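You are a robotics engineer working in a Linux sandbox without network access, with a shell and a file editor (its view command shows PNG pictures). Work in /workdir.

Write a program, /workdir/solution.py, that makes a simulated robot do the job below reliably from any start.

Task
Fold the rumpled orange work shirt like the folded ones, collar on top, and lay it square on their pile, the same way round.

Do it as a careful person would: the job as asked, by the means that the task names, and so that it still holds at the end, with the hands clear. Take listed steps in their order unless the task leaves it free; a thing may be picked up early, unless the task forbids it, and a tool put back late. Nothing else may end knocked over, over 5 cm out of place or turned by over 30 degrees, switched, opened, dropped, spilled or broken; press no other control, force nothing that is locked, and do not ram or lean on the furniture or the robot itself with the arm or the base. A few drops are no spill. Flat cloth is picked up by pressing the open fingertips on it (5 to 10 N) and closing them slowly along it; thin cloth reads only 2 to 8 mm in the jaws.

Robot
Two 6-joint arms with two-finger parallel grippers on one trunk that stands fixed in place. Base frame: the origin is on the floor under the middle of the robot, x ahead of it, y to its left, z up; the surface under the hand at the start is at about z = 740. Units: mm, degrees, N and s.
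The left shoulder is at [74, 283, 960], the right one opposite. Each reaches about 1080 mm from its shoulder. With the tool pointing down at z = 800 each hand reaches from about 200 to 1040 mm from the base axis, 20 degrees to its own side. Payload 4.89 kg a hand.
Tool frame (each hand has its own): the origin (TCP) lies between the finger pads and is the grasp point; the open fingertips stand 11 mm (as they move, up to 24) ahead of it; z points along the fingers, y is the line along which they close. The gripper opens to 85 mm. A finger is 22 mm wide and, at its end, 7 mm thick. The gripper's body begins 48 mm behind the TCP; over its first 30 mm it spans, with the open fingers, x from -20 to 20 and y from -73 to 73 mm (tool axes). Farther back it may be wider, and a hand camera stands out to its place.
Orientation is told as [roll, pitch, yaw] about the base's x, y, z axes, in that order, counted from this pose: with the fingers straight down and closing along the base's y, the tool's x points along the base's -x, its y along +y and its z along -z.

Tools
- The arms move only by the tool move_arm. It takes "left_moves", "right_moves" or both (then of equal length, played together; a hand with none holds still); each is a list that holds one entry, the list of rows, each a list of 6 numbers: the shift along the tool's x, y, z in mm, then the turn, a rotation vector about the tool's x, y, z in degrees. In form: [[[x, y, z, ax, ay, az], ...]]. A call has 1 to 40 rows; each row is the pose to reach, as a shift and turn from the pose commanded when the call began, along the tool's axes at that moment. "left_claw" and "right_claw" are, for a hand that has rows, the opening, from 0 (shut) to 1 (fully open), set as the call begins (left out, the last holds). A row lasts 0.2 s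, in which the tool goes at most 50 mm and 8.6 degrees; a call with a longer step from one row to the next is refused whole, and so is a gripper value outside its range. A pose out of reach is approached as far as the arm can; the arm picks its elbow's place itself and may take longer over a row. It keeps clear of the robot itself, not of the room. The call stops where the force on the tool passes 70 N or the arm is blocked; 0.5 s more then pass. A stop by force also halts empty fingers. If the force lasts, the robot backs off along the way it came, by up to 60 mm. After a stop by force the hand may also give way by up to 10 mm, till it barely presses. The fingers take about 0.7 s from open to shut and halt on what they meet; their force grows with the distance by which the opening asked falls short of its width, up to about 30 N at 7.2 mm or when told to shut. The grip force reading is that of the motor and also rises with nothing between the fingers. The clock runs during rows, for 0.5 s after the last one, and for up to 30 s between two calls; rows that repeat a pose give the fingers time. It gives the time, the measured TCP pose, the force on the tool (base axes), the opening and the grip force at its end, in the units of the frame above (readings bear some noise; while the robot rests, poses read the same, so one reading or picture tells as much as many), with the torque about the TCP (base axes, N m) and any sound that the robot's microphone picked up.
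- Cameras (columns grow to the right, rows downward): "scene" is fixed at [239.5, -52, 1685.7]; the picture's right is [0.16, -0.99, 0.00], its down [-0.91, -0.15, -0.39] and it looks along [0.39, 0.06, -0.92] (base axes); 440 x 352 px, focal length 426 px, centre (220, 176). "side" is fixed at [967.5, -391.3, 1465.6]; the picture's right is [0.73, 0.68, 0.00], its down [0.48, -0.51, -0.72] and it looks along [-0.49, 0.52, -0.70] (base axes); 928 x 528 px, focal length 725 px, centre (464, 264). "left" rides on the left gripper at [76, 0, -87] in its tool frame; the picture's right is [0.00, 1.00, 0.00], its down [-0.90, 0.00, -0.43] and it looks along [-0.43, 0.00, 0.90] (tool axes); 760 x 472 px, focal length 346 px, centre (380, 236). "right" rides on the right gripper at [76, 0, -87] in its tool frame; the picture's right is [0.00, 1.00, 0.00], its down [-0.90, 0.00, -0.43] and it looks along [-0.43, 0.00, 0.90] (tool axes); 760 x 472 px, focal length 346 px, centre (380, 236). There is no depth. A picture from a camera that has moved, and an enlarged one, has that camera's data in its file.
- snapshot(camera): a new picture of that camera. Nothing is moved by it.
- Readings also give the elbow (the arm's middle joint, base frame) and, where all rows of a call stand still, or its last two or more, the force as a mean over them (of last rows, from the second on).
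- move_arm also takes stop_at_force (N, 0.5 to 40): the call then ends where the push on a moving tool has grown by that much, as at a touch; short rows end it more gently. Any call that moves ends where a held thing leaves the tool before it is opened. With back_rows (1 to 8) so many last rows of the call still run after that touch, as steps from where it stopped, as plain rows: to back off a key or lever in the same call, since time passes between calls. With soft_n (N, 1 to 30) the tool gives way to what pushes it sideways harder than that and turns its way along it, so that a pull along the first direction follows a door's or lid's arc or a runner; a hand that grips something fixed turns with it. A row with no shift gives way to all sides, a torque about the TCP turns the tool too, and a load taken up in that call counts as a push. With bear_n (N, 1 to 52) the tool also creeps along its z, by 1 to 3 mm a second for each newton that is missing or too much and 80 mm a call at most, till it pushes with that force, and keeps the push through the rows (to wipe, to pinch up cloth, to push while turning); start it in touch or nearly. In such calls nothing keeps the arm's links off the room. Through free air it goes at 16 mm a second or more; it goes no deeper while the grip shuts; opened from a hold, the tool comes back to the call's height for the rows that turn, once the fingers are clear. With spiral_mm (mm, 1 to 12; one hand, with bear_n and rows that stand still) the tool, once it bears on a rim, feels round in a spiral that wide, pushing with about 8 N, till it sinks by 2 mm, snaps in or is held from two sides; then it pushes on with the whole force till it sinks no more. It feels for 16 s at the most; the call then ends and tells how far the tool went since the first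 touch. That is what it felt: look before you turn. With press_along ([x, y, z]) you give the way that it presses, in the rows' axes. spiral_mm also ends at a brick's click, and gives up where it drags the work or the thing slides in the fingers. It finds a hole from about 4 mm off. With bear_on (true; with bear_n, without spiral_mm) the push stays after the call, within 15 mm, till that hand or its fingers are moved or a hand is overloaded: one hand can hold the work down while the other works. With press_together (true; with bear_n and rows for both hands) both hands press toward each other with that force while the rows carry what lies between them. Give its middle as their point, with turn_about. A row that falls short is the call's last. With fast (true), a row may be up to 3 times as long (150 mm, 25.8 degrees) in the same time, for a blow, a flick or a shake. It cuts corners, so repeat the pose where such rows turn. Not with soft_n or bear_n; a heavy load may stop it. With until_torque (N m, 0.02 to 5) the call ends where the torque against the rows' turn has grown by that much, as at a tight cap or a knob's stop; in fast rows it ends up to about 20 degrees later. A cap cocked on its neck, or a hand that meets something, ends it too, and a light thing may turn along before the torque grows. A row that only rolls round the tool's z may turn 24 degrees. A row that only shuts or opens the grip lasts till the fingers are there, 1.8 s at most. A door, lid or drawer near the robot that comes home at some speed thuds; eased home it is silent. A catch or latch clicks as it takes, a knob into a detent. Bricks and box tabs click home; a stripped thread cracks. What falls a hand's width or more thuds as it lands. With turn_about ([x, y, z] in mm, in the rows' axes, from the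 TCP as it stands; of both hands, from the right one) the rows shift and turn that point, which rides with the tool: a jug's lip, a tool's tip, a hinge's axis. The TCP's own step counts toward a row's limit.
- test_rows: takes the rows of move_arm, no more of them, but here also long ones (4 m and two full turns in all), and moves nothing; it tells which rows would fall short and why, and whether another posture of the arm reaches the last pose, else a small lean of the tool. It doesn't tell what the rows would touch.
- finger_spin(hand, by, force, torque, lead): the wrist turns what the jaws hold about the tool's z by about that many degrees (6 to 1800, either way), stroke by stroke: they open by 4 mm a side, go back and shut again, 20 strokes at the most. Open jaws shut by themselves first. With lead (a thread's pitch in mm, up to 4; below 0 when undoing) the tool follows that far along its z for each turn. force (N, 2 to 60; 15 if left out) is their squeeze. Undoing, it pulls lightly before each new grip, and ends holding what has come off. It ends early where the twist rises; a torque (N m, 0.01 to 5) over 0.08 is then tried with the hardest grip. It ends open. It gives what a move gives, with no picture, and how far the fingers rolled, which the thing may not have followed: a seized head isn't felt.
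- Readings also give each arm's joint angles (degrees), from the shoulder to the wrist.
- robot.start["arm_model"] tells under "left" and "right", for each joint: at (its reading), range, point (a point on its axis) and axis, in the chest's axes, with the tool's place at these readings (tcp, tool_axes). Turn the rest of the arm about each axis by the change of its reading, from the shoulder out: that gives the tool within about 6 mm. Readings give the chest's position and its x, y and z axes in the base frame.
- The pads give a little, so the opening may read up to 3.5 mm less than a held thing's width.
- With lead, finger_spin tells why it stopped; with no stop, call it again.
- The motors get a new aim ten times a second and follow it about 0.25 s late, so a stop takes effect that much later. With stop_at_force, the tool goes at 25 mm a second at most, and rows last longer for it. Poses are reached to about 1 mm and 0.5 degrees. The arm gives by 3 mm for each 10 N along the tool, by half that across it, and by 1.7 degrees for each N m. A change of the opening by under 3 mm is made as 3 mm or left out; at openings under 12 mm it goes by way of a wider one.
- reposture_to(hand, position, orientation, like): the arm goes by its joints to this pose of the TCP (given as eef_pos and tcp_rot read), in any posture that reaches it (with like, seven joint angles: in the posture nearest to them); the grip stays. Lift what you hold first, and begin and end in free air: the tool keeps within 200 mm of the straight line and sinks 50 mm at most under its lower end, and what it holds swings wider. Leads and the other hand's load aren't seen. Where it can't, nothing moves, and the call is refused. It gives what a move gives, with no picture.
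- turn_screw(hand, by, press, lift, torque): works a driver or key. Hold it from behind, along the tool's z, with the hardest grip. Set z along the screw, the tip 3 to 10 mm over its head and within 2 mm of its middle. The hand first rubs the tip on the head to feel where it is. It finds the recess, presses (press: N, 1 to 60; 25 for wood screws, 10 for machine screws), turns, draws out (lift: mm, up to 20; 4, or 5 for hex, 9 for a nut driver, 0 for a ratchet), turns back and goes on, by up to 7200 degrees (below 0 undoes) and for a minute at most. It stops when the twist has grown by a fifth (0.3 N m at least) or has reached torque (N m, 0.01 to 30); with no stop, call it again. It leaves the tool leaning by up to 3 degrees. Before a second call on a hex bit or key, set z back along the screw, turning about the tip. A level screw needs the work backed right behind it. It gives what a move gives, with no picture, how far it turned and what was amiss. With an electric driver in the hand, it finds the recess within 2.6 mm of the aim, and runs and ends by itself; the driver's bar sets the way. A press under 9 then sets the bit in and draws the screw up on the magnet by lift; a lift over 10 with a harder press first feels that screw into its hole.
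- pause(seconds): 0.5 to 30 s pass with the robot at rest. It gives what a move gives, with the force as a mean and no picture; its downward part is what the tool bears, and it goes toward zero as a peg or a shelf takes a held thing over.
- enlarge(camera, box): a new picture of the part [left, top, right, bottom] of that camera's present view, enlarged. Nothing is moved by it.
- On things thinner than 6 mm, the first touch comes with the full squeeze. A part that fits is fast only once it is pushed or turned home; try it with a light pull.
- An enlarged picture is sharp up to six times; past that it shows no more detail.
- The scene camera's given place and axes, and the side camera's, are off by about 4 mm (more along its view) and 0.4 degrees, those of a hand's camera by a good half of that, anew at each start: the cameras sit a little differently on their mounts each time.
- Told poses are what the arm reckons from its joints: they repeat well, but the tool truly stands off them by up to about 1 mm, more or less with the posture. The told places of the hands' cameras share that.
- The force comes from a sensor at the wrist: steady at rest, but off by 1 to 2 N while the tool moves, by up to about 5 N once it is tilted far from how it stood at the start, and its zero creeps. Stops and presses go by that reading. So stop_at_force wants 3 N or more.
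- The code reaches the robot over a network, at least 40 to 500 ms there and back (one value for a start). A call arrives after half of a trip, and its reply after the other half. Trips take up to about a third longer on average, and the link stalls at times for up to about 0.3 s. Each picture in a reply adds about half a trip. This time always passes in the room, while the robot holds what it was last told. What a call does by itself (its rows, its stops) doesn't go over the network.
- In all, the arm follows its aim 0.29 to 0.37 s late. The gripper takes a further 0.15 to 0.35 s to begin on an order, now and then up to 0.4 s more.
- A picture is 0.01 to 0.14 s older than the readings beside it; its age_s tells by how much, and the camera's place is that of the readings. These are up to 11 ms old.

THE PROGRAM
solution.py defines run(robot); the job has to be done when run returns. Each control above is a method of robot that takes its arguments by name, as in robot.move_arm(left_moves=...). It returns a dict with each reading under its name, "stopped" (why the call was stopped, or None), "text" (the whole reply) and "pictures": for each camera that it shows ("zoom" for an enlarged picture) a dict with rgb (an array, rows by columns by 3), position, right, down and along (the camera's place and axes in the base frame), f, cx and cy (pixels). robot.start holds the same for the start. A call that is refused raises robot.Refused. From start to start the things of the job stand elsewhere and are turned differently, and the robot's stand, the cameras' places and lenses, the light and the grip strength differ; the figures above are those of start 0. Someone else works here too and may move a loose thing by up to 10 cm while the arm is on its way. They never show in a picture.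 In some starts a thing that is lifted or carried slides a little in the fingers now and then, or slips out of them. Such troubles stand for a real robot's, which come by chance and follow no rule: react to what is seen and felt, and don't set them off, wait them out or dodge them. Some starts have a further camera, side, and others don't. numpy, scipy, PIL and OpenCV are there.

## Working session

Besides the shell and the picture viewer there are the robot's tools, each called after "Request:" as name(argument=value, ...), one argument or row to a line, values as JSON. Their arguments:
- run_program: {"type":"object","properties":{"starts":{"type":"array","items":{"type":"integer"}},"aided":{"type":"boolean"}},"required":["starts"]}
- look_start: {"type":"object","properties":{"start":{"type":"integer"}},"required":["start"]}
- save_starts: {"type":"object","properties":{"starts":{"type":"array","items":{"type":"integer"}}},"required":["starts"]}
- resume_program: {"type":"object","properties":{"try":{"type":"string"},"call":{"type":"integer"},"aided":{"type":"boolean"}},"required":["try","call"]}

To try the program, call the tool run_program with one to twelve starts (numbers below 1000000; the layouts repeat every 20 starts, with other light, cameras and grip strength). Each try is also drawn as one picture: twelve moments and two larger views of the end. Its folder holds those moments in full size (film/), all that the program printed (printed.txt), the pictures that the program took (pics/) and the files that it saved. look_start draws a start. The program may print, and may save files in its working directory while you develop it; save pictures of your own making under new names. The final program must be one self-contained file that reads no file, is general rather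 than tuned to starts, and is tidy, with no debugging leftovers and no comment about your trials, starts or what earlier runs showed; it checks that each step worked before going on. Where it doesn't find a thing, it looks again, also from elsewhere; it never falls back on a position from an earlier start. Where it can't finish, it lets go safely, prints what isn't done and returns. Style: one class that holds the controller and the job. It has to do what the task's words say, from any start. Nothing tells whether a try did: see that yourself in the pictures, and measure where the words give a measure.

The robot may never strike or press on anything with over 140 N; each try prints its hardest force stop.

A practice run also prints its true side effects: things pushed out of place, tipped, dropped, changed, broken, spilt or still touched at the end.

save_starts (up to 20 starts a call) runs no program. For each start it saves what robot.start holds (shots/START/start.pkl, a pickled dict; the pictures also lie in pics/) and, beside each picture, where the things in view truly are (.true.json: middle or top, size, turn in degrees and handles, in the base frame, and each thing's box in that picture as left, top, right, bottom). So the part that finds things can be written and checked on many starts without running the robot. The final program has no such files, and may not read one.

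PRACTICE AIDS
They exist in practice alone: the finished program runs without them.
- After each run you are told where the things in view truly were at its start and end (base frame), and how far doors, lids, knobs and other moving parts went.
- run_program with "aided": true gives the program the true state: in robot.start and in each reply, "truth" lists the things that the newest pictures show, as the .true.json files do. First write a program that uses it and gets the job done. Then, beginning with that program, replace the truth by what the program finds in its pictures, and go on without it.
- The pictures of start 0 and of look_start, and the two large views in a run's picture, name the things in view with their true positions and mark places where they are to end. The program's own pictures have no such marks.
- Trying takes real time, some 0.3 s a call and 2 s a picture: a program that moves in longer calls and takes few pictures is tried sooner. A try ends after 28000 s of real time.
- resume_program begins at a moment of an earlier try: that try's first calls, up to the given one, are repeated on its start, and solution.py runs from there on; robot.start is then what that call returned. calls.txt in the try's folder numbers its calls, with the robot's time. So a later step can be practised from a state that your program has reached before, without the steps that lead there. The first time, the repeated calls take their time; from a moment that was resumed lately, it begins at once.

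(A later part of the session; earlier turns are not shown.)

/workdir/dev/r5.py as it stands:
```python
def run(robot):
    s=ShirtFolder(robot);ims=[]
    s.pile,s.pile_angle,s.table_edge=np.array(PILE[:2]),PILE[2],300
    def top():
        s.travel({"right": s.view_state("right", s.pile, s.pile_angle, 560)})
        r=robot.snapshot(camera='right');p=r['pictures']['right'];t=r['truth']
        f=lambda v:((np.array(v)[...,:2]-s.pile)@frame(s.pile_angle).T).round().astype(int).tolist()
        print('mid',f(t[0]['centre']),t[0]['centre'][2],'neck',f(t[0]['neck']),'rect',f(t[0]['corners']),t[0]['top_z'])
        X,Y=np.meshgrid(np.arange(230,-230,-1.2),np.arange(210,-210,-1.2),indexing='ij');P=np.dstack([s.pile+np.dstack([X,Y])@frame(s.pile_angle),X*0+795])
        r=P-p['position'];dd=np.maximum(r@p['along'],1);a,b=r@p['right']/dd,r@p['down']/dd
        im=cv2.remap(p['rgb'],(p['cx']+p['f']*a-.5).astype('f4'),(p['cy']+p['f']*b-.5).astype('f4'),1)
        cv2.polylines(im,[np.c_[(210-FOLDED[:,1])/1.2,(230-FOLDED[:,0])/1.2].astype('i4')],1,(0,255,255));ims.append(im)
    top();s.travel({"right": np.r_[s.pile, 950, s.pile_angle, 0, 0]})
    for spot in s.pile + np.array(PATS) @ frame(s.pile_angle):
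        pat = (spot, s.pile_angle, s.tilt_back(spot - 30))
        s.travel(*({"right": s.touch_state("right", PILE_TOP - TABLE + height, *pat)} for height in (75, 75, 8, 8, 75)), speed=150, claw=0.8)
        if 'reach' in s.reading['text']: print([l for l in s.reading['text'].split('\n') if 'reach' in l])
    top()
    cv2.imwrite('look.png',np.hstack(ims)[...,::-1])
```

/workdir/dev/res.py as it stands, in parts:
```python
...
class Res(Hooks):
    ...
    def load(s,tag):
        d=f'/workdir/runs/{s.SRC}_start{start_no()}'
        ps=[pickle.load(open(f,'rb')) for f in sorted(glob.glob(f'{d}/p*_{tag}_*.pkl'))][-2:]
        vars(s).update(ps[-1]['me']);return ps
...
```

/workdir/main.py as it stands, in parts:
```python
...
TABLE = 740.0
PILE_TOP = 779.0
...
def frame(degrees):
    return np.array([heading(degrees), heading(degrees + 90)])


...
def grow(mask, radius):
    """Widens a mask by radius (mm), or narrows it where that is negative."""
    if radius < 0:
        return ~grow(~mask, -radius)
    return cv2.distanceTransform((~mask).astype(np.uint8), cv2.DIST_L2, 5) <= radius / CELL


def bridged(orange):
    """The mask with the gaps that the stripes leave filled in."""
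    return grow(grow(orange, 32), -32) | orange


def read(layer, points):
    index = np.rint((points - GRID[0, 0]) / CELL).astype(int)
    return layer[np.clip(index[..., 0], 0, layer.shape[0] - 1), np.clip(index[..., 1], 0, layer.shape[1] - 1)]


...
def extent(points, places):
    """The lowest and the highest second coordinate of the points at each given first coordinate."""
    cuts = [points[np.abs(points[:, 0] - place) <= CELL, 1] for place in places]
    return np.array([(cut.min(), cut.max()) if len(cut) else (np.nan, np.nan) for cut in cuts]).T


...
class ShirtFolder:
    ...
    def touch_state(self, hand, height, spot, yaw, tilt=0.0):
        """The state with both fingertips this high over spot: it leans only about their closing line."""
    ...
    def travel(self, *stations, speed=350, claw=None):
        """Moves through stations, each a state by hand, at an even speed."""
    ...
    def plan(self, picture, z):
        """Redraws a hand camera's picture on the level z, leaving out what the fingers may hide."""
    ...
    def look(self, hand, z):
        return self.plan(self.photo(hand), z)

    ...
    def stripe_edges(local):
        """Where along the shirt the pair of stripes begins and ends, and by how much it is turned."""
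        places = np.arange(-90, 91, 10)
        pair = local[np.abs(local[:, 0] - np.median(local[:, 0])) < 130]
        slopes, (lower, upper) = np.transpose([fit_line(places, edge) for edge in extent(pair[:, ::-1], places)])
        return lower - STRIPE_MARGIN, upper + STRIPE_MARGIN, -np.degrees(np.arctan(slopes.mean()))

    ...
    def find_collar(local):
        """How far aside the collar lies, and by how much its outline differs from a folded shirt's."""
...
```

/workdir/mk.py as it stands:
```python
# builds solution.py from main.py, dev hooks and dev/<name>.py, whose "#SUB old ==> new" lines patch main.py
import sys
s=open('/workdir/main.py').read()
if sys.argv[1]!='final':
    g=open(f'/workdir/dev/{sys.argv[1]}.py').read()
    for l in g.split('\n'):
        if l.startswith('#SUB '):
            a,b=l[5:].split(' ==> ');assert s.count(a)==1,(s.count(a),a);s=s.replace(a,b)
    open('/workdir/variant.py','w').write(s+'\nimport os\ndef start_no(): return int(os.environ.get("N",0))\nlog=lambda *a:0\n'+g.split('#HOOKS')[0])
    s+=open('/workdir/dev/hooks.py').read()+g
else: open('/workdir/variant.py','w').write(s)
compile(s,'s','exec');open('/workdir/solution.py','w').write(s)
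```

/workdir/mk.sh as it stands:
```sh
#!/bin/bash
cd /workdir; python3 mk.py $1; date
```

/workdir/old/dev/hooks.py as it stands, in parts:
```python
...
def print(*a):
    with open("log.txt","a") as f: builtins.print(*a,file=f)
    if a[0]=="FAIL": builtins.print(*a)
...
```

Request:
run_program(
  starts=[20000,31021,42042,53063,64087,75109,86130,97151,108174,219197,330219,441233],
)

```text
start 20000: the program ran to its end; ended at 150 s after 64 calls; force stops 0; side effects: none; picture: runs/059_start20000/film.png
truly, at the start (base frame, mm): orange work shirt middle [629.0, 27.0, 759.0], its own corners (two of the hem, then the upper outer ends) [[885.0, 308.0, 742.0], [886.0, -183.0, 742.0], [582.0, -128.0, 741.0], [421.0, 181.0, 741.0]], the middle of its top edge [500.0, -132.0, 747.0], 52% lying open; folded work shirt middle [710.0, -471.0, 769.0], turned -97.0 degrees; folded work shirt middle [715.0, -471.0, 749.0], turned -99.0 degrees
truly, at the end (base frame, mm): orange work shirt middle [692.0, -476.0, 794.0], its own corners (two of the hem, then the upper outer ends) [[812.0, -445.0, 782.0], [799.0, -584.0, 792.0], [791.0, -493.0, 785.0], [797.0, -514.0, 787.0]], the middle of its top edge [873.0, -487.0, 782.0], 28% lying open
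The shirt lies folded on the pile.

start 31021: the program ran to its end; ended at 139 s after 68 calls; force stops 0; side effects: none; picture: runs/059_start31021/film.png
truly, at the start (base frame, mm): orange work shirt middle [612.0, 82.0, 759.0], its own corners (two of the hem, then the upper outer ends) [[912.0, 316.0, 742.0], [831.0, -168.0, 742.0], [540.0, -63.0, 741.0], [433.0, 269.0, 741.0]], the middle of its top edge [459.0, -54.0, 747.0], 52% lying open; folded work shirt middle [700.0, -436.0, 769.0], turned -92.0 degrees; folded work shirt middle [705.0, -435.0, 749.0], turned -94.0 degrees
truly, at the end (base frame, mm): orange work shirt middle [681.0, -438.0, 792.0], its own corners (two of the hem, then the upper outer ends) [[808.0, -361.0, 783.0], [804.0, -534.0, 794.0], [773.0, -477.0, 785.0], [778.0, -475.0, 792.0]], the middle of its top edge [860.0, -441.0, 781.0], 27% lying open
The shirt lies folded on the pile.

start 42042: the program ran to its end; ended at 161 s after 70 calls; force stops 0; side effects: none; picture: runs/059_start42042/film.png
truly, at the start (base frame, mm): orange work shirt middle [598.0, 104.0, 759.0], its own corners (two of the hem, then the upper outer ends) [[903.0, 332.0, 742.0], [812.0, -150.0, 742.0], [524.0, -40.0, 741.0], [423.0, 294.0, 741.0]], the middle of its top edge [442.0, -29.0, 747.0], 52% lying open; folded work shirt middle [750.0, -348.0, 769.0], turned -104.0 degrees; folded work shirt middle [753.0, -340.0, 749.0], turned -107.0 degrees
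truly, at the end (base frame, mm): orange work shirt middle [736.0, -343.0, 792.0], its own corners (two of the hem, then the upper outer ends) [[876.0, -240.0, 784.0], [828.0, -474.0, 794.0], [829.0, -354.0, 784.0], [828.0, -376.0, 793.0]], the middle of its top edge [911.0, -401.0, 781.0], 29% lying open
The shirt lies folded on the pile.

start 53063: the program ran to its end; ended at 143 s after 66 calls; force stops 0; side effects: none; picture: runs/059_start53063/film.png
truly, at the start (base frame, mm): orange work shirt middle [665.0, 62.0, 759.0], its own corners (two of the hem, then the upper outer ends) [[965.0, 296.0, 742.0], [884.0, -188.0, 742.0], [593.0, -83.0, 741.0], [486.0, 249.0, 741.0]], the middle of its top edge [512.0, -74.0, 747.0], 52% lying open; folded work shirt middle [774.0, -449.0, 769.0], turned -98.0 degrees; folded work shirt middle [778.0, -448.0, 749.0], turned -101.0 degrees
truly, at the end (base frame, mm): orange work shirt middle [754.0, -454.0, 794.0], its own corners (two of the hem, then the upper outer ends) [[855.0, -367.0, 781.0], [844.0, -562.0, 799.0], [851.0, -475.0, 791.0], [869.0, -474.0, 793.0]], the middle of its top edge [935.0, -477.0, 785.0], 29% lying open
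The shirt lies folded on the pile.

start 64087: the program ran to its end; ended at 140 s after 68 calls; force stops 0; side effects: none; picture: runs/059_start64087/film.png
truly, at the start (base frame, mm): orange work shirt middle [607.0, -21.0, 759.0], its own corners (two of the hem, then the upper outer ends) [[895.0, 228.0, 742.0], [838.0, -260.0, 742.0], [542.0, -169.0, 741.0], [419.0, 157.0, 741.0]], the middle of its top edge [460.0, -164.0, 747.0], 52% lying open; folded work shirt middle [702.0, -536.0, 769.0], turned -78.0 degrees; folded work shirt middle [704.0, -526.0, 749.0], turned -81.0 degrees
truly, at the end (base frame, mm): orange work shirt middle [685.0, -541.0, 795.0], its own corners (two of the hem, then the upper outer ends) [[800.0, -436.0, 803.0], [828.0, -606.0, 789.0], [783.0, -531.0, 787.0], [787.0, -536.0, 797.0]], the middle of its top edge [849.0, -492.0, 781.0], 28% lying open
The shirt lies folded on the pile.

start 75109: the program ran to its end; ended at 133 s after 65 calls; force stops 0; side effects: none; picture: runs/059_start75109/film.png
truly, at the start (base frame, mm): orange work shirt middle [469.0, 8.0, 759.0], its own corners (two of the hem, then the upper outer ends) [[781.0, 225.0, 742.0], [674.0, -253.0, 742.0], [389.0, -133.0, 741.0], [300.0, 204.0, 741.0]], the middle of its top edge [308.0, -119.0, 747.0], 52% lying open; folded work shirt middle [417.0, -514.0, 769.0], turned -92.0 degrees; folded work shirt middle [422.0, -512.0, 749.0], turned -94.0 degrees
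truly, at the end (base frame, mm): orange work shirt middle [397.0, -513.0, 793.0], its own corners (two of the hem, then the upper outer ends) [[511.0, -424.0, 788.0], [496.0, -642.0, 786.0], [492.0, -545.0, 790.0], [513.0, -488.0, 794.0]], the middle of its top edge [582.0, -517.0, 781.0], 29% lying open
The shirt lies folded on the pile.

start 86130: the program ran to its end; ended at 156 s after 71 calls; force stops 0; side effects: none; picture: runs/059_start86130/film.png
truly, at the start (base frame, mm): orange work shirt middle [636.0, -46.0, 759.0], its own corners (two of the hem, then the upper outer ends) [[938.0, 186.0, 742.0], [853.0, -297.0, 742.0], [564.0, -190.0, 741.0], [458.0, 142.0, 741.0]], the middle of its top edge [482.0, -180.0, 747.0], 52% lying open; folded work shirt middle [751.0, -522.0, 769.0], turned -85.0 degrees; folded work shirt middle [754.0, -513.0, 749.0], turned -88.0 degrees
truly, at the end (base frame, mm): orange work shirt middle [736.0, -520.0, 793.0], its own corners (two of the hem, then the upper outer ends) [[848.0, -400.0, 784.0], [864.0, -594.0, 788.0], [837.0, -536.0, 789.0], [847.0, -509.0, 792.0]], the middle of its top edge [918.0, -500.0, 781.0], 29% lying open
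The shirt lies folded on the pile.

start 97151: the program ran to its end; ended at 151 s after 67 calls; force stops 0; side effects: none; picture: runs/059_start97151/film.png
truly, at the start (base frame, mm): orange work shirt middle [621.0, 242.0, 759.0], its own corners (two of the hem, then the upper outer ends) [[916.0, 482.0, 742.0], [845.0, -3.0, 742.0], [553.0, 95.0, 741.0], [438.0, 424.0, 741.0]], the middle of its top edge [471.0, 102.0, 747.0], 52% lying open; folded work shirt middle [673.0, -249.0, 769.0], turned -84.0 degrees; folded work shirt middle [676.0, -240.0, 749.0], turned -87.0 degrees
truly, at the end (base frame, mm): orange work shirt middle [658.0, -250.0, 792.0], its own corners (two of the hem, then the upper outer ends) [[766.0, -119.0, 788.0], [800.0, -326.0, 789.0], [757.0, -314.0, 802.0], [760.0, -247.0, 798.0]], the middle of its top edge [831.0, -240.0, 781.0], 28% lying open
The shirt lies folded on the pile.

start 108174: the program ran to its end; ended at 160 s after 72 calls; force stops 0; side effects: none; picture: runs/059_start108174/film.png
truly, at the start (base frame, mm): orange work shirt middle [545.0, 156.0, 759.0], its own corners (two of the hem, then the upper outer ends) [[838.0, 399.0, 742.0], [771.0, -87.0, 742.0], [478.0, 9.0, 741.0], [360.0, 337.0, 741.0]], the middle of its top edge [396.0, 16.0, 747.0], 52% lying open; folded work shirt middle [575.0, -339.0, 769.0], turned -84.0 degrees; folded work shirt middle [578.0, -329.0, 749.0], turned -86.0 degrees
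truly, at the end (base frame, mm): orange work shirt middle [558.0, -344.0, 791.0], its own corners (two of the hem, then the upper outer ends) [[654.0, -205.0, 802.0], [677.0, -440.0, 803.0], [662.0, -366.0, 788.0], [654.0, -361.0, 794.0]], the middle of its top edge [741.0, -329.0, 781.0], 28% lying open
The shirt lies folded on the pile.

start 219197: the program ran to its end; ended at 128 s after 63 calls; force stops 0; side effects: none; picture: runs/059_start219197/film.png
truly, at the start (base frame, mm): orange work shirt middle [641.0, 93.0, 759.0], its own corners (two of the hem, then the upper outer ends) [[880.0, 388.0, 742.0], [910.0, -101.0, 742.0], [604.0, -65.0, 741.0], [424.0, 234.0, 741.0]], the middle of its top edge [522.0, -74.0, 747.0], 52% lying open; folded work shirt middle [723.0, -419.0, 769.0], turned -83.0 degrees; folded work shirt middle [726.0, -408.0, 749.0], turned -86.0 degrees
truly, at the end (base frame, mm): orange work shirt middle [711.0, -418.0, 792.0], its own corners (two of the hem, then the upper outer ends) [[830.0, -335.0, 781.0], [838.0, -515.0, 795.0], [813.0, -465.0, 788.0], [830.0, -401.0, 784.0]], the middle of its top edge [895.0, -417.0, 781.0], 29% lying open
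The shirt lies folded on the pile.

start 330219: the program ran to its end; ended at 144 s after 66 calls; force stops 0; side effects: none; picture: runs/059_start330219/film.png
truly, at the start (base frame, mm): orange work shirt middle [671.0, -4.0, 759.0], its own corners (two of the hem, then the upper outer ends) [[960.0, 243.0, 742.0], [901.0, -244.0, 742.0], [606.0, -152.0, 741.0], [483.0, 175.0, 741.0]], the middle of its top edge [524.0, -146.0, 747.0], 52% lying open; folded work shirt middle [693.0, -502.0, 769.0], turned -101.0 degrees; folded work shirt middle [697.0, -498.0, 749.0], turned -103.0 degrees
truly, at the end (base frame, mm): orange work shirt middle [673.0, -502.0, 793.0], its own corners (two of the hem, then the upper outer ends) [[772.0, -408.0, 781.0], [767.0, -590.0, 783.0], [772.0, -501.0, 780.0], [766.0, -538.0, 789.0]], the middle of its top edge [862.0, -526.0, 781.0], 28% lying open
The shirt lies folded on the pile.

start 441233: the program ran to its end; ended at 176 s after 67 calls; force stops 0; side effects: none; picture: runs/059_start441233/film.png
truly, at the start (base frame, mm): orange work shirt middle [597.0, 82.0, 759.0], its own corners (two of the hem, then the upper outer ends) [[906.0, 304.0, 742.0], [805.0, -176.0, 742.0], [519.0, -60.0, 741.0], [425.0, 276.0, 741.0]], the middle of its top edge [438.0, -47.0, 746.0], 52% lying open; folded work shirt middle [650.0, -423.0, 769.0], turned -92.0 degrees; folded work shirt middle [655.0, -422.0, 749.0], turned -94.0 degrees
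truly, at the end (base frame, mm): orange work shirt middle [635.0, -423.0, 791.0], its own corners (two of the hem, then the upper outer ends) [[753.0, -322.0, 796.0], [741.0, -513.0, 787.0], [739.0, -470.0, 782.0], [739.0, -462.0, 794.0]], the middle of its top edge [823.0, -422.0, 781.0], 29% lying open
The shirt lies folded on the pile.
```

```bash
cd /workdir; d=$(ls -d runs/* | tail -1); ls $d $d/pics | tail -12; cat $(ls $d/pics/*right*.json | tail -1)
```

```text
054_left.json
054_left.png
055_right.json
055_right.png
057_right.json
057_right.png
060_right.json
060_right.png
070_right.json
070_right.png
088_right.json
088_right.png
{"position": [543.9, -259.2, 1410.8], "right": [-0.0974, 0.9952, -0.0001], "down": [0.8994, 0.0881, 0.4283], "along": [0.4262, 0.0416, -0.9037], "f": 346.5, "cx": 380.0, "cy": 236.0, "age_s": 0.016}
```

```bash
cd /workdir && cp main.py old/main059.py && cat > fin.py <<'E'
# end views and measures of final builds
import cv2,numpy as np,glob,sys,os,pickle,json,main as S
L=pickle.load(open('lay.pkl','rb'));N=(sys.argv+[sorted(os.listdir('runs'))[-1][:3]])[1]
F=S.ShirtFolder.__new__(S.ShirtFolder);F.table_edge=None;ims=[];res=1.15;f=lambda a:' '.join('%4.0f'%v for v in a)
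X,Y=np.meshgrid(np.arange(225,-225,-res),np.arange(200,-200,-res),indexing='ij')
for d in sorted(glob.glob(f'runs/{N}_*'),key=lambda d:int(d.split('start')[1])):
    n=int(d.split('start')[1]);c,a=np.array(L[n%20]['c'])[:2],L[n%20]['a']
    j=sorted(glob.glob(d+'/pics/*_right.json'))[-1];p={k:np.array(v) for k,v in json.load(open(j)).items()};p['rgb']=cv2.imread(j[:-4]+'png')[...,::-1].copy()
    pl=F.plan(p,792);g=(S.GRID-c)@S.frame(a).T;o=pl['orange']&(abs(g)<230).all(2);loc=g[o];e=S.extent(loc,[-112,-20,40,90,125])
    st=g[S.grow(S.bridged(o)&~o,-8)&(g[...,0]>-105)]
    print(f'{n:6d} L{n%20:2d} left {f(e[1])} right {f(-e[0])} | box {loc[:,1].max():.0f} {-loc[:,1].min():.0f} {loc[:,0].max():.0f} {-loc[:,0].min():.0f} size {np.ptp(loc[:,1]):.0f}x{np.ptp(loc[:,0]):.0f} collar {F.find_collar(loc+[500,0])[0]:3.0f} skew {F.stripe_edges(st)[2]:4.1f}')
    r=np.dstack([c+np.dstack([X,Y])@S.frame(a),X*0+792])-p['position'];dd=r@p['along']
    im=cv2.remap(p['rgb'],(p['cx']+p['f']*(r@p['right'])/dd-.5).astype('f4'),(p['cy']+p['f']*(r@p['down'])/dd-.5).astype('f4'),1)
    cv2.rectangle(im,(int(57/res),int(39/res)),(int(343/res),int(411/res)),(0,255,255));cv2.putText(im,str(n),(4,20),0,.6,(255,255,255),2);ims.append(im)
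while len(ims)%4: ims.append(ims[0]*0)
cv2.imwrite('m.png',np.vstack([np.hstack(ims[i:i+4]) for i in range(0,len(ims),4)])[...,::-1])
E
python3 fin.py
```

```text
 20000 L 0 left  132  132  133  135  133 right  138  145  145  151  147 | box 135 153 182 189 size 288x371 collar  -2 skew -2.2
 31021 L 1 left  132  133  138  141  138 right  134  135  135  139  138 | box 141 141 173 192 size 282x364 collar   0 skew -1.8
 42042 L 2 left  137  144  150  157  150 right  131  133  134  134  134 | box 157 136 180 191 size 293x371 collar  -6 skew -0.5
 53063 L 3 left  137  134  136  143  144 right  144  141  137  142  143 | box 144 144 184 193 size 288x377 collar  -2 skew -1.8
 64087 L 7 left  136  135  133  134  133 right  134  137  139  144  147 | box 137 148 171 193 size 285x364 collar  12 skew -1.0
 75109 L 9 left  135  134  140  144  143 right  129  134  140  144  145 | box 145 145 179 196 size 290x374 collar   4 skew -1.6
 86130 L10 left  134  138  143  147  148 right  137  137  138  140  137 | box 149 143 184 188 size 292x372 collar   8 skew -0.6
 97151 L11 left  134  138  134  152  137 right  136  140  140  145  145 | box 153 147 177 188 size 300x365 collar  -6 skew -1.7
108174 L14 left  134  134  132  136  135 right  134  132  138  141  141 | box 138 142 179 187 size 280x366 collar  -8 skew -0.7
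219197 L17 left  146  148  153  155  155 right  130  126  129  131  129 | box 157 131 188 186 size 288x373 collar -12 skew -2.5
330219 L19 left  131  129  130  132  131 right  138  141  141  146  147 | box 133 147 185 192 size 280x377 collar   2 skew  0.9
441233 L13 left  129  130  135  144  141 right  141  140  142  144  147 | box 144 147 184 197 size 291x381 collar   4 skew -0.7
```

View /workdir/m.png

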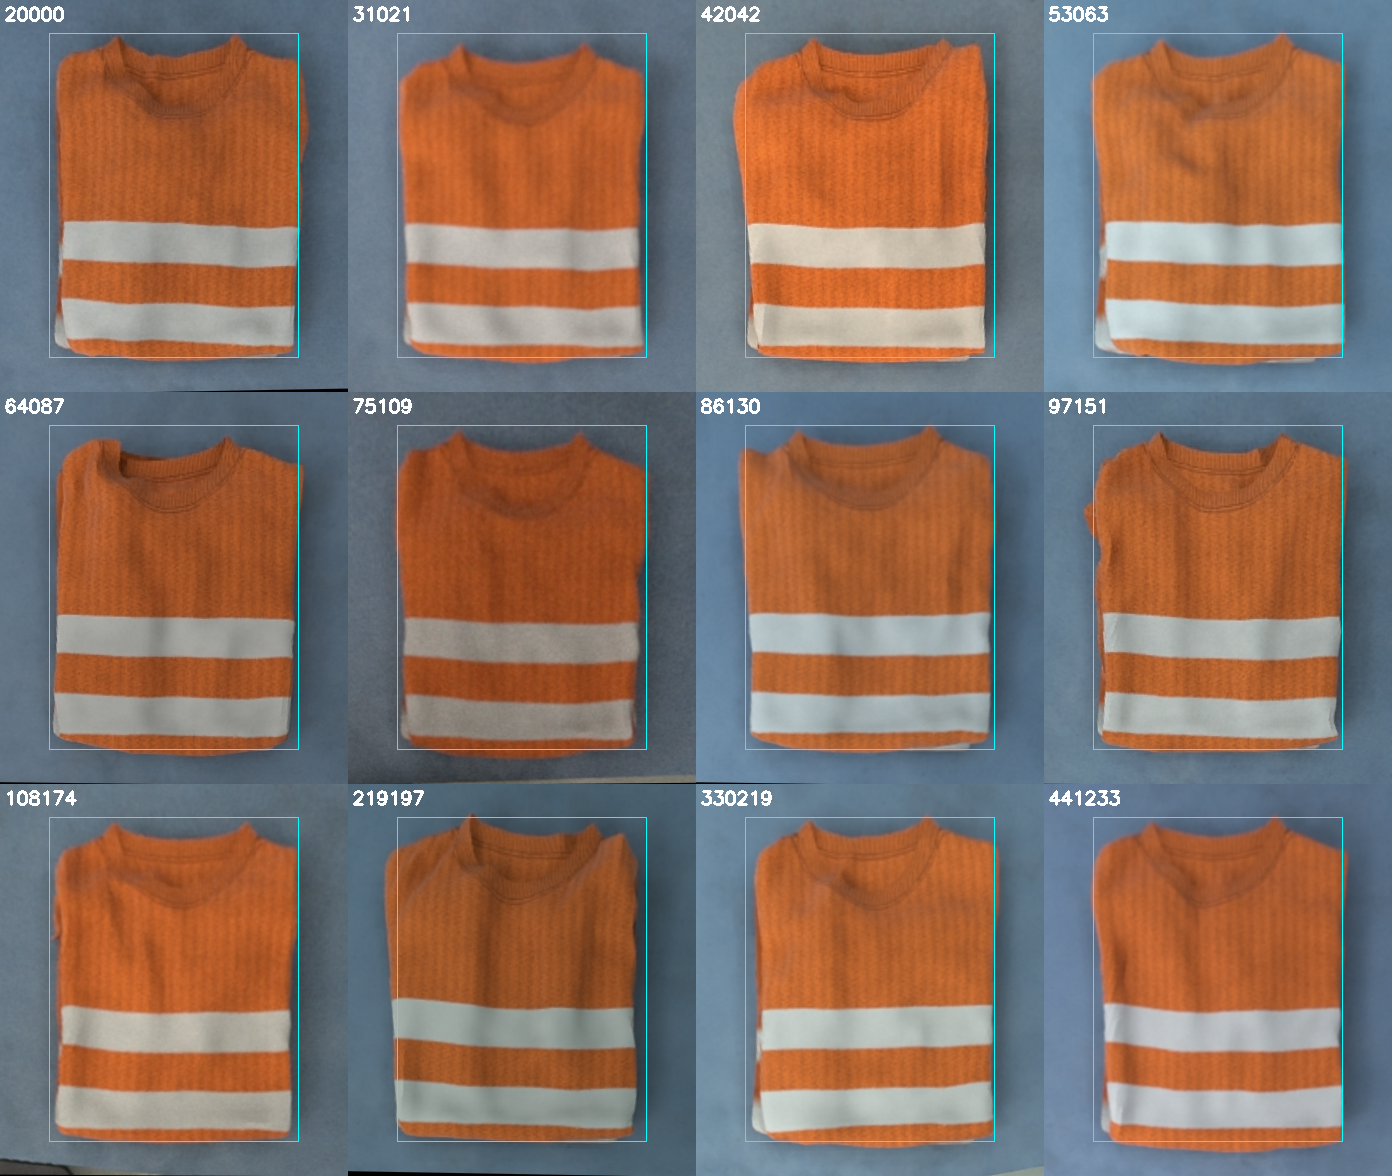

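Request:
run_program(
  starts=[25004,36025,47046,58068,69092,170115,281136,392158,503171,614183,725209,836222],
)

```text
start 25004: the program ran to its end; ended at 165 s after 70 calls; force stops 0; side effects: none; picture: runs/060_start25004/film.png
truly, at the start (base frame, mm): orange work shirt middle [682.0, 51.0, 759.0], its own corners (two of the hem, then the upper outer ends) [[970.0, 300.0, 742.0], [913.0, -188.0, 742.0], [617.0, -97.0, 741.0], [494.0, 229.0, 741.0]], the middle of its top edge [535.0, -92.0, 747.0], 52% lying open; folded work shirt middle [737.0, -433.0, 769.0], turned -83.0 degrees; folded work shirt middle [740.0, -422.0, 749.0], turned -85.0 degrees
truly, at the end (base frame, mm): orange work shirt middle [724.0, -438.0, 792.0], its own corners (two of the hem, then the upper outer ends) [[821.0, -287.0, 781.0], [855.0, -511.0, 795.0], [826.0, -478.0, 793.0], [832.0, -461.0, 794.0]], the middle of its top edge [907.0, -420.0, 781.0], 28% lying open
The shirt lies folded on the pile.

start 36025: the program ran to its end; ended at 149 s after 70 calls; force stops 0; side effects: none; picture: runs/060_start36025/film.png
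truly, at the start (base frame, mm): orange work shirt middle [525.0, 53.0, 759.0], its own corners (two of the hem, then the upper outer ends) [[815.0, 299.0, 742.0], [754.0, -188.0, 742.0], [459.0, -95.0, 741.0], [338.0, 232.0, 741.0]], the middle of its top edge [377.0, -89.0, 747.0], 52% lying open; folded work shirt middle [492.0, -420.0, 769.0], turned -97.0 degrees; folded work shirt middle [496.0, -421.0, 749.0], turned -99.0 degrees
truly, at the end (base frame, mm): orange work shirt middle [478.0, -423.0, 790.0], its own corners (two of the hem, then the upper outer ends) [[623.0, -336.0, 794.0], [591.0, -533.0, 790.0], [579.0, -459.0, 784.0], [561.0, -461.0, 793.0]], the middle of its top edge [655.0, -450.0, 783.0], 29% lying open
The shirt lies folded on the pile.

start 47046: the program ran to its end; ended at 151 s after 66 calls; force stops 0; side effects: none; picture: runs/060_start47046/film.png
truly, at the start (base frame, mm): orange work shirt middle [597.0, 43.0, 759.0], its own corners (two of the hem, then the upper outer ends) [[930.0, 227.0, 742.0], [775.0, -238.0, 742.0], [504.0, -89.0, 741.0], [449.0, 255.0, 741.0]], the middle of its top edge [425.0, -68.0, 747.0], 52% lying open; folded work shirt middle [628.0, -426.0, 769.0], turned -88.0 degrees; folded work shirt middle [634.0, -420.0, 749.0], turned -91.0 degrees
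truly, at the end (base frame, mm): orange work shirt middle [617.0, -436.0, 792.0], its own corners (two of the hem, then the upper outer ends) [[745.0, -344.0, 790.0], [747.0, -508.0, 788.0], [712.0, -478.0, 793.0], [723.0, -454.0, 797.0]], the middle of its top edge [793.0, -443.0, 785.0], 28% lying open
The shirt lies folded on the pile.

start 58068: the program ran to its end; ended at 141 s after 67 calls; force stops 0; side effects: none; picture: runs/060_start58068/film.png
truly, at the start (base frame, mm): orange work shirt middle [592.0, 70.0, 759.0], its own corners (two of the hem, then the upper outer ends) [[910.0, 278.0, 742.0], [790.0, -198.0, 742.0], [509.0, -69.0, 741.0], [429.0, 270.0, 741.0]], the middle of its top edge [428.0, -53.0, 746.0], 52% lying open; folded work shirt middle [656.0, -427.0, 769.0], turned -75.0 degrees; folded work shirt middle [657.0, -420.0, 749.0], turned -78.0 degrees
truly, at the end (base frame, mm): orange work shirt middle [643.0, -429.0, 792.0], its own corners (two of the hem, then the upper outer ends) [[750.0, -309.0, 792.0], [792.0, -459.0, 789.0], [741.0, -411.0, 792.0], [750.0, -423.0, 797.0]], the middle of its top edge [819.0, -384.0, 781.0], 29% lying open
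The shirt lies folded on the pile.

start 69092: the program ran to its end; ended at 136 s after 66 calls; force stops 0; side effects: none; picture: runs/060_start69092/film.png
truly, at the start (base frame, mm): orange work shirt middle [613.0, 48.0, 759.0], its own corners (two of the hem, then the upper outer ends) [[825.0, 363.0, 742.0], [899.0, -122.0, 742.0], [590.0, -113.0, 741.0], [385.0, 169.0, 741.0]], the middle of its top edge [510.0, -129.0, 747.0], 52% lying open; folded work shirt middle [629.0, -480.0, 769.0], turned -74.0 degrees; folded work shirt middle [629.0, -474.0, 749.0], turned -77.0 degrees
truly, at the end (base frame, mm): orange work shirt middle [618.0, -485.0, 793.0], its own corners (two of the hem, then the upper outer ends) [[703.0, -360.0, 781.0], [747.0, -541.0, 795.0], [729.0, -506.0, 793.0], [726.0, -468.0, 794.0]], the middle of its top edge [795.0, -433.0, 781.0], 29% lying open
The shirt lies folded on the pile.

start 170115: the program ran to its end; ended at 147 s after 68 calls; force stops 0; side effects: none; picture: runs/060_start170115/film.png
truly, at the start (base frame, mm): orange work shirt middle [562.0, -14.0, 759.0], its own corners (two of the hem, then the upper outer ends) [[879.0, 195.0, 742.0], [761.0, -281.0, 742.0], [479.0, -153.0, 741.0], [398.0, 186.0, 741.0]], the middle of its top edge [399.0, -138.0, 747.0], 52% lying open; folded work shirt middle [622.0, -498.0, 769.0], turned -85.0 degrees; folded work shirt middle [626.0, -489.0, 749.0], turned -88.0 degrees
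truly, at the end (base frame, mm): orange work shirt middle [611.0, -501.0, 792.0], its own corners (two of the hem, then the upper outer ends) [[733.0, -409.0, 784.0], [741.0, -582.0, 792.0], [709.0, -524.0, 785.0], [721.0, -501.0, 786.0]], the middle of its top edge [793.0, -487.0, 781.0], 29% lying open
The shirt lies folded on the pile.

start 281136: the program ran to its end; ended at 164 s after 73 calls; force stops 0; side effects: none; picture: runs/060_start281136/film.png
truly, at the start (base frame, mm): orange work shirt middle [603.0, -22.0, 759.0], its own corners (two of the hem, then the upper outer ends) [[883.0, 235.0, 742.0], [841.0, -254.0, 742.0], [543.0, -173.0, 741.0], [409.0, 149.0, 741.0]], the middle of its top edge [461.0, -170.0, 747.0], 52% lying open; folded work shirt middle [645.0, -482.0, 769.0], turned -99.0 degrees; folded work shirt middle [650.0, -480.0, 749.0], turned -102.0 degrees
truly, at the end (base frame, mm): orange work shirt middle [633.0, -486.0, 793.0], its own corners (two of the hem, then the upper outer ends) [[776.0, -405.0, 791.0], [717.0, -647.0, 810.0], [722.0, -532.0, 784.0], [741.0, -513.0, 790.0]], the middle of its top edge [809.0, -498.0, 781.0], 29% lying open
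The shirt lies folded on the pile.

start 392158: the program ran to its end; ended at 165 s after 73 calls; force stops 0; side effects: none; picture: runs/060_start392158/film.png
truly, at the start (base frame, mm): orange work shirt middle [466.0, 215.0, 759.0], its own corners (two of the hem, then the upper outer ends) [[762.0, 454.0, 742.0], [689.0, -31.0, 742.0], [397.0, 69.0, 741.0], [284.0, 399.0, 741.0]], the middle of its top edge [315.0, 77.0, 747.0], 52% lying open; folded work shirt middle [565.0, -294.0, 769.0], turned -80.0 degrees; folded work shirt middle [567.0, -281.0, 749.0], turned -83.0 degrees
truly, at the end (base frame, mm): orange work shirt middle [546.0, -293.0, 791.0], its own corners (two of the hem, then the upper outer ends) [[643.0, -176.0, 783.0], [694.0, -339.0, 786.0], [642.0, -288.0, 784.0], [659.0, -296.0, 790.0]], the middle of its top edge [726.0, -269.0, 781.0], 29% lying open
The shirt lies folded on the pile.

start 503171: the program ran to its end; ended at 156 s after 68 calls; force stops 0; side effects: none; picture: runs/060_start503171/film.png
truly, at the start (base frame, mm): orange work shirt middle [621.0, 242.0, 759.0], its own corners (two of the hem, then the upper outer ends) [[916.0, 482.0, 742.0], [845.0, -3.0, 742.0], [553.0, 95.0, 741.0], [438.0, 424.0, 741.0]], the middle of its top edge [471.0, 102.0, 747.0], 52% lying open; folded work shirt middle [673.0, -249.0, 769.0], turned -84.0 degrees; folded work shirt middle [676.0, -240.0, 749.0], turned -87.0 degrees
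truly, at the end (base frame, mm): orange work shirt middle [657.0, -250.0, 791.0], its own corners (two of the hem, then the upper outer ends) [[774.0, -149.0, 785.0], [796.0, -309.0, 788.0], [766.0, -266.0, 794.0], [755.0, -276.0, 804.0]], the middle of its top edge [829.0, -219.0, 781.0], 27% lying open
The shirt lies folded on the pile.

start 614183: the program ran to its end; ended at 142 s after 68 calls; force stops 0; side effects: none; picture: runs/060_start614183/film.png
truly, at the start (base frame, mm): orange work shirt middle [665.0, 62.0, 759.0], its own corners (two of the hem, then the upper outer ends) [[965.0, 296.0, 742.0], [884.0, -188.0, 742.0], [593.0, -83.0, 741.0], [486.0, 249.0, 741.0]], the middle of its top edge [512.0, -74.0, 747.0], 52% lying open
truly, at the end (base frame, mm): orange work shirt middle [754.0, -450.0, 794.0], its own corners (two of the hem, then the upper outer ends) [[879.0, -371.0, 782.0], [860.0, -546.0, 795.0], [850.0, -455.0, 788.0], [859.0, -447.0, 795.0]], the middle of its top edge [930.0, -483.0, 781.0], 28% lying open
The shirt lies folded on the pile.

start 725209: the program ran to its end; ended at 146 s after 67 calls; force stops 0; side effects: none; picture: runs/060_start725209/film.png
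truly, at the start (base frame, mm): orange work shirt middle [469.0, 8.0, 759.0], its own corners (two of the hem, then the upper outer ends) [[781.0, 226.0, 742.0], [674.0, -253.0, 742.0], [389.0, -133.0, 741.0], [300.0, 204.0, 741.0]], the middle of its top edge [308.0, -119.0, 747.0], 52% lying open; folded work shirt middle [417.0, -513.0, 769.0], turned -92.0 degrees; folded work shirt middle [423.0, -512.0, 749.0], turned -94.0 degrees
truly, at the end (base frame, mm): orange work shirt middle [400.0, -514.0, 793.0], its own corners (two of the hem, then the upper outer ends) [[521.0, -443.0, 788.0], [525.0, -604.0, 787.0], [508.0, -533.0, 786.0], [506.0, -507.0, 794.0]], the middle of its top edge [581.0, -504.0, 781.0], 27% lying open
The shirt lies folded on the pile.

start 836222: the program ran to its end; ended at 131 s after 64 calls; force stops 0; side effects: none; picture: runs/060_start836222/film.png
truly, at the start (base frame, mm): orange work shirt middle [598.0, 104.0, 759.0], its own corners (two of the hem, then the upper outer ends) [[903.0, 332.0, 742.0], [812.0, -150.0, 742.0], [524.0, -40.0, 741.0], [423.0, 294.0, 741.0]], the middle of its top edge [442.0, -29.0, 747.0], 52% lying open; folded work shirt middle [750.0, -348.0, 769.0], turned -104.0 degrees; folded work shirt middle [753.0, -340.0, 749.0], turned -107.0 degrees
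truly, at the end (base frame, mm): orange work shirt middle [741.0, -339.0, 792.0], its own corners (two of the hem, then the upper outer ends) [[879.0, -270.0, 781.0], [844.0, -451.0, 786.0], [830.0, -373.0, 790.0], [847.0, -387.0, 790.0]], the middle of its top edge [918.0, -377.0, 781.0], 29% lying open
The shirt lies folded on the pile.
```

```bash
cd /workdir; rm m.png; python3 fin.py; cmp main.py solution.py && echo same
```

```text
 25004 L 4 left  133  134  136  144  144 right  134  135  138  138  138 | box 146 139 180 186 size 285x366 collar  -6 skew -2.7
 36025 L 5 left  134  137  140  144  138 right  137  139  144  150  150 | box 145 152 185 183 size 297x368 collar  -6 skew -0.4
 47046 L 6 left  132  129  131  135  136 right  138  147  152  153  154 | box 136 154 184 185 size 291x369 collar -24 skew -3.2
 58068 L 8 left  137  137  141  149  148 right  131  137  140  145  140 | box 150 145 185 187 size 295x372 collar  -2 skew -1.8
 69092 L12 left  136  134  139  147  147 right  135  136  138  138  140 | box 148 142 188 185 size 290x374 collar  -2 skew -0.4
170115 L15 left  118  134  135  141  142 right  139  141  148  150  150 | box 143 152 188 185 size 295x373 collar -10 skew -3.0
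281136 L16 left  135  134  139  143  144 right  138  144  149  159  139 | box 144 160 187 187 size 305x375 collar   8 skew -1.5
392158 L18 left  138  140  151  151  151 right  132  135  139  142  144 | box 154 144 178 194 size 298x372 collar  -2 skew -2.5
503171 L11 left  132  130  136  138  139 right  134  134  136  137  137 | box 139 139 178 189 size 278x367 collar   6 skew -0.4
614183 L 3 left  135  132  132  133  132 right  138  139  141  136  139 | box 135 141 171 191 size 277x362 collar  -2 skew -0.5
725209 L 9 left  131  128  130  132  131 right  133  136  138  140  141 | box 133 141 183 190 size 274x373 collar   4 skew  0.5
836222 L 2 left  135  144  152  161  157 right  129  129  134  134  134 | box 161 135 192 183 size 296x375 collar  14 skew  0.5
same
```

View /workdir/m.png

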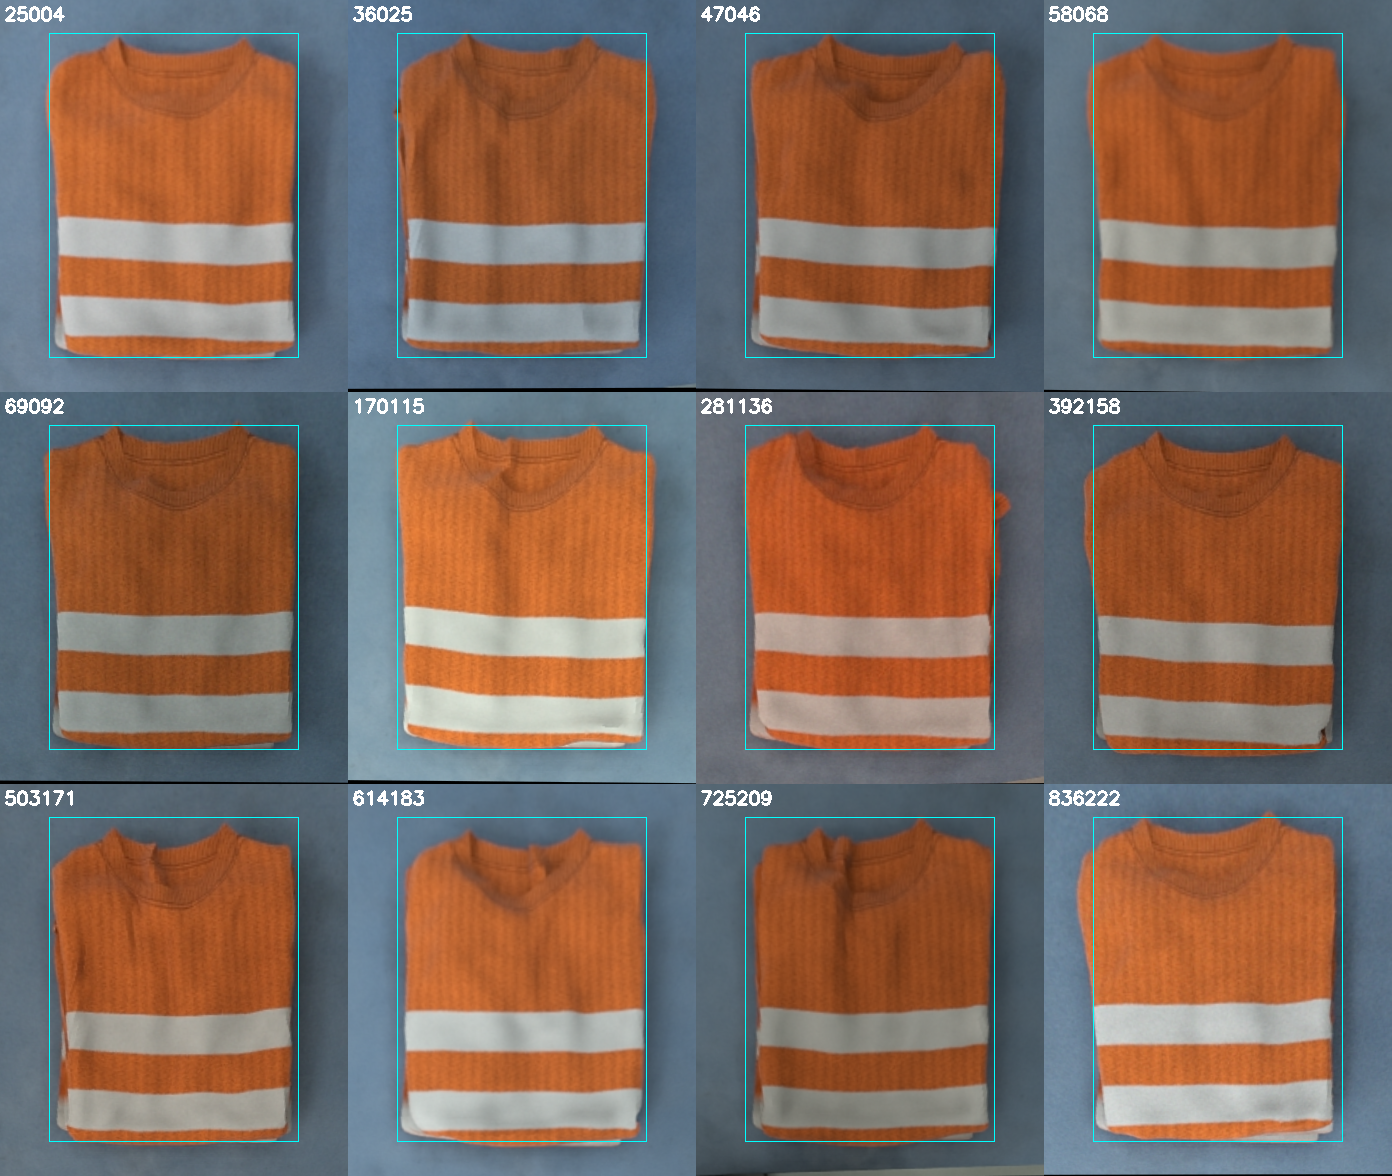

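```bash
cd /workdir && cat > rs2.sh <<'E'
#!/bin/bash
# rs2.sh start devfile "python line"
cd /workdir; python3 - <<F
import pickle
m=pickle.load(open('lay.pkl','rb'))[$1%20]
open('solution.py','w').write(open('main.py').read()+open('dev/$2.py').read()+f"\nPILE={[float(m['c'][0])-3,float(m['c'][1]),float(m['a'])]}\n$3\n")
F
E
chmod +x rs2.sh; cat > lk.py <<'E'
import cv2,glob,numpy as np,sys
f=sorted(glob.glob('runs/*/look.png'))[-int(sys.argv[1]):];print(f);cv2.imwrite('m.png',np.hstack([cv2.imread(x) for x in f]))
E
python3 - <<'E'
s=open('dev/r5.py').read()
s=s[:s.index("    top();s.travel")].replace("'rect',","'hem',f(t[0]['own_corners'][:2]),'rect',")+'''    top()
    for group in PUSH:
        for along,side,depth in group:
            st=lambda across,h:{'right':s.touch_state('right',PILE_TOP-TABLE+h,s.pile+np.array([along,side*across])@frame(s.pile_angle),s.pile_angle)}
            s.travel(st(205,90),claw=0)
            s.travel(st(205,-12),st(165,-10),st(152,5),st(depth,5),st(depth,5),speed=60)
            print('f',s.reading['right_wrist_force'])
            s.travel(st(190,8),st(190,90),speed=150)
        top()
    cv2.imwrite('look.png',np.hstack(ims)[...,::-1])
'''
open('dev/r6.py','w').write(s)
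E
./rs2.sh 281136 r6 "PUSH=[[(95,-1,135)],[(95,-1,115)]]"
```

```text
(no output)
```

Request:
resume_program(
  try="060_start281136",
  call=73,
  aided=true,
)

```text
start 281136: the program ran to its end; ended at 188 s after 12 calls; force stops 0; side effects: none; picture: runs/061_start281136/film.png
truly, at the start (base frame, mm): orange work shirt middle [603.0, -22.0, 759.0], its own corners (two of the hem, then the upper outer ends) [[883.0, 235.0, 742.0], [841.0, -254.0, 742.0], [543.0, -173.0, 741.0], [409.0, 149.0, 741.0]], the middle of its top edge [461.0, -170.0, 747.0], 52% lying open; folded work shirt middle [645.0, -482.0, 769.0], turned -99.0 degrees; folded work shirt middle [650.0, -480.0, 749.0], turned -102.0 degrees
truly, at the end (base frame, mm): orange work shirt middle [633.0, -485.0, 793.0], its own corners (two of the hem, then the upper outer ends) [[776.0, -405.0, 791.0], [726.0, -624.0, 818.0], [722.0, -531.0, 784.0], [741.0, -513.0, 790.0]], the middle of its top edge [809.0, -498.0, 781.0], 28% lying open
mid [-8, -4] 793.0 neck [167, 11] hem [[120, 98], [100, -150]] rect [[151, -132], [159, 144], [-167, 115], [-173, -132]] 818.0
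f [0.0, -0.5, -0.1]
mid [-8, -4] 793.0 neck [167, 11] hem [[120, 98], [102, -140]] rect [[164, -116], [159, 144], [-167, 115], [-173, -132]] 821.0
f [0.3, -0.5, 0.1]
mid [-9, -3] 793.0 neck [167, 11] hem [[120, 98], [105, -126]] rect [[167, -102], [159, 144], [-167, 115], [-173, -132]] 829.0
```

```bash
cd /workdir && ./rs2.sh 6000 r6 "PUSH=[[(x,1,132) for x in (20,60,100,130)],[(x,1,115) for x in (20,70,115)]]"
```

```text
(no output)
```

Request:
resume_program(
  try="040_start6000",
  call=60,
  aided=true,
)

```text
start 6000: the program ran to its end; ended at 187 s after 27 calls; force stops 0; side effects: none; picture: runs/062_start6000/film.png
truly, at the start (base frame, mm): orange work shirt middle [629.0, 27.0, 759.0], its own corners (two of the hem, then the upper outer ends) [[885.0, 308.0, 742.0], [886.0, -183.0, 742.0], [582.0, -128.0, 741.0], [421.0, 181.0, 741.0]], the middle of its top edge [500.0, -132.0, 747.0], 52% lying open; folded work shirt middle [710.0, -471.0, 769.0], turned -97.0 degrees; folded work shirt middle [715.0, -471.0, 749.0], turned -99.0 degrees
truly, at the end (base frame, mm): orange work shirt middle [699.0, -462.0, 794.0], its own corners (two of the hem, then the upper outer ends) [[820.0, -390.0, 782.0], [823.0, -568.0, 790.0], [793.0, -488.0, 784.0], [814.0, -461.0, 795.0]], the middle of its top edge [879.0, -466.0, 781.0], 26% lying open
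mid [-10, 15] 792.0 neck [172, 26] hem [[104, 156], [128, -81]] rect [[165, -112], [139, 174], [-173, 134], [-167, -130]] 818.0
f [-0.3, 0.9, -0.6]
f [-0.1, 0.9, -0.5]
f [0.2, 0.8, 0.2]
f [0.2, -0.7, -0.3]
mid [-9, 11] 794.0 neck [171, 26] hem [[104, 114], [127, -81]] rect [[164, -112], [188, 96], [-170, 135], [-167, -130]] 826.0
f [-0.5, 0.7, -0.8]
f [0.1, 1.5, -0.3]
f [-0.3, 1.1, -0.1]
mid [-9, 8] 794.0 neck [170, 26] hem [[102, 94], [127, -82]] rect [[164, -113], [173, 85], [-166, 137], [-167, -130]] 832.0
```

```bash
cd /workdir && python3 lk.py 2; ./mk.sh final
```

```text
['runs/061_start281136/look.png', 'runs/062_start6000/look.png']
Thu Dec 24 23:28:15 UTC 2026
```

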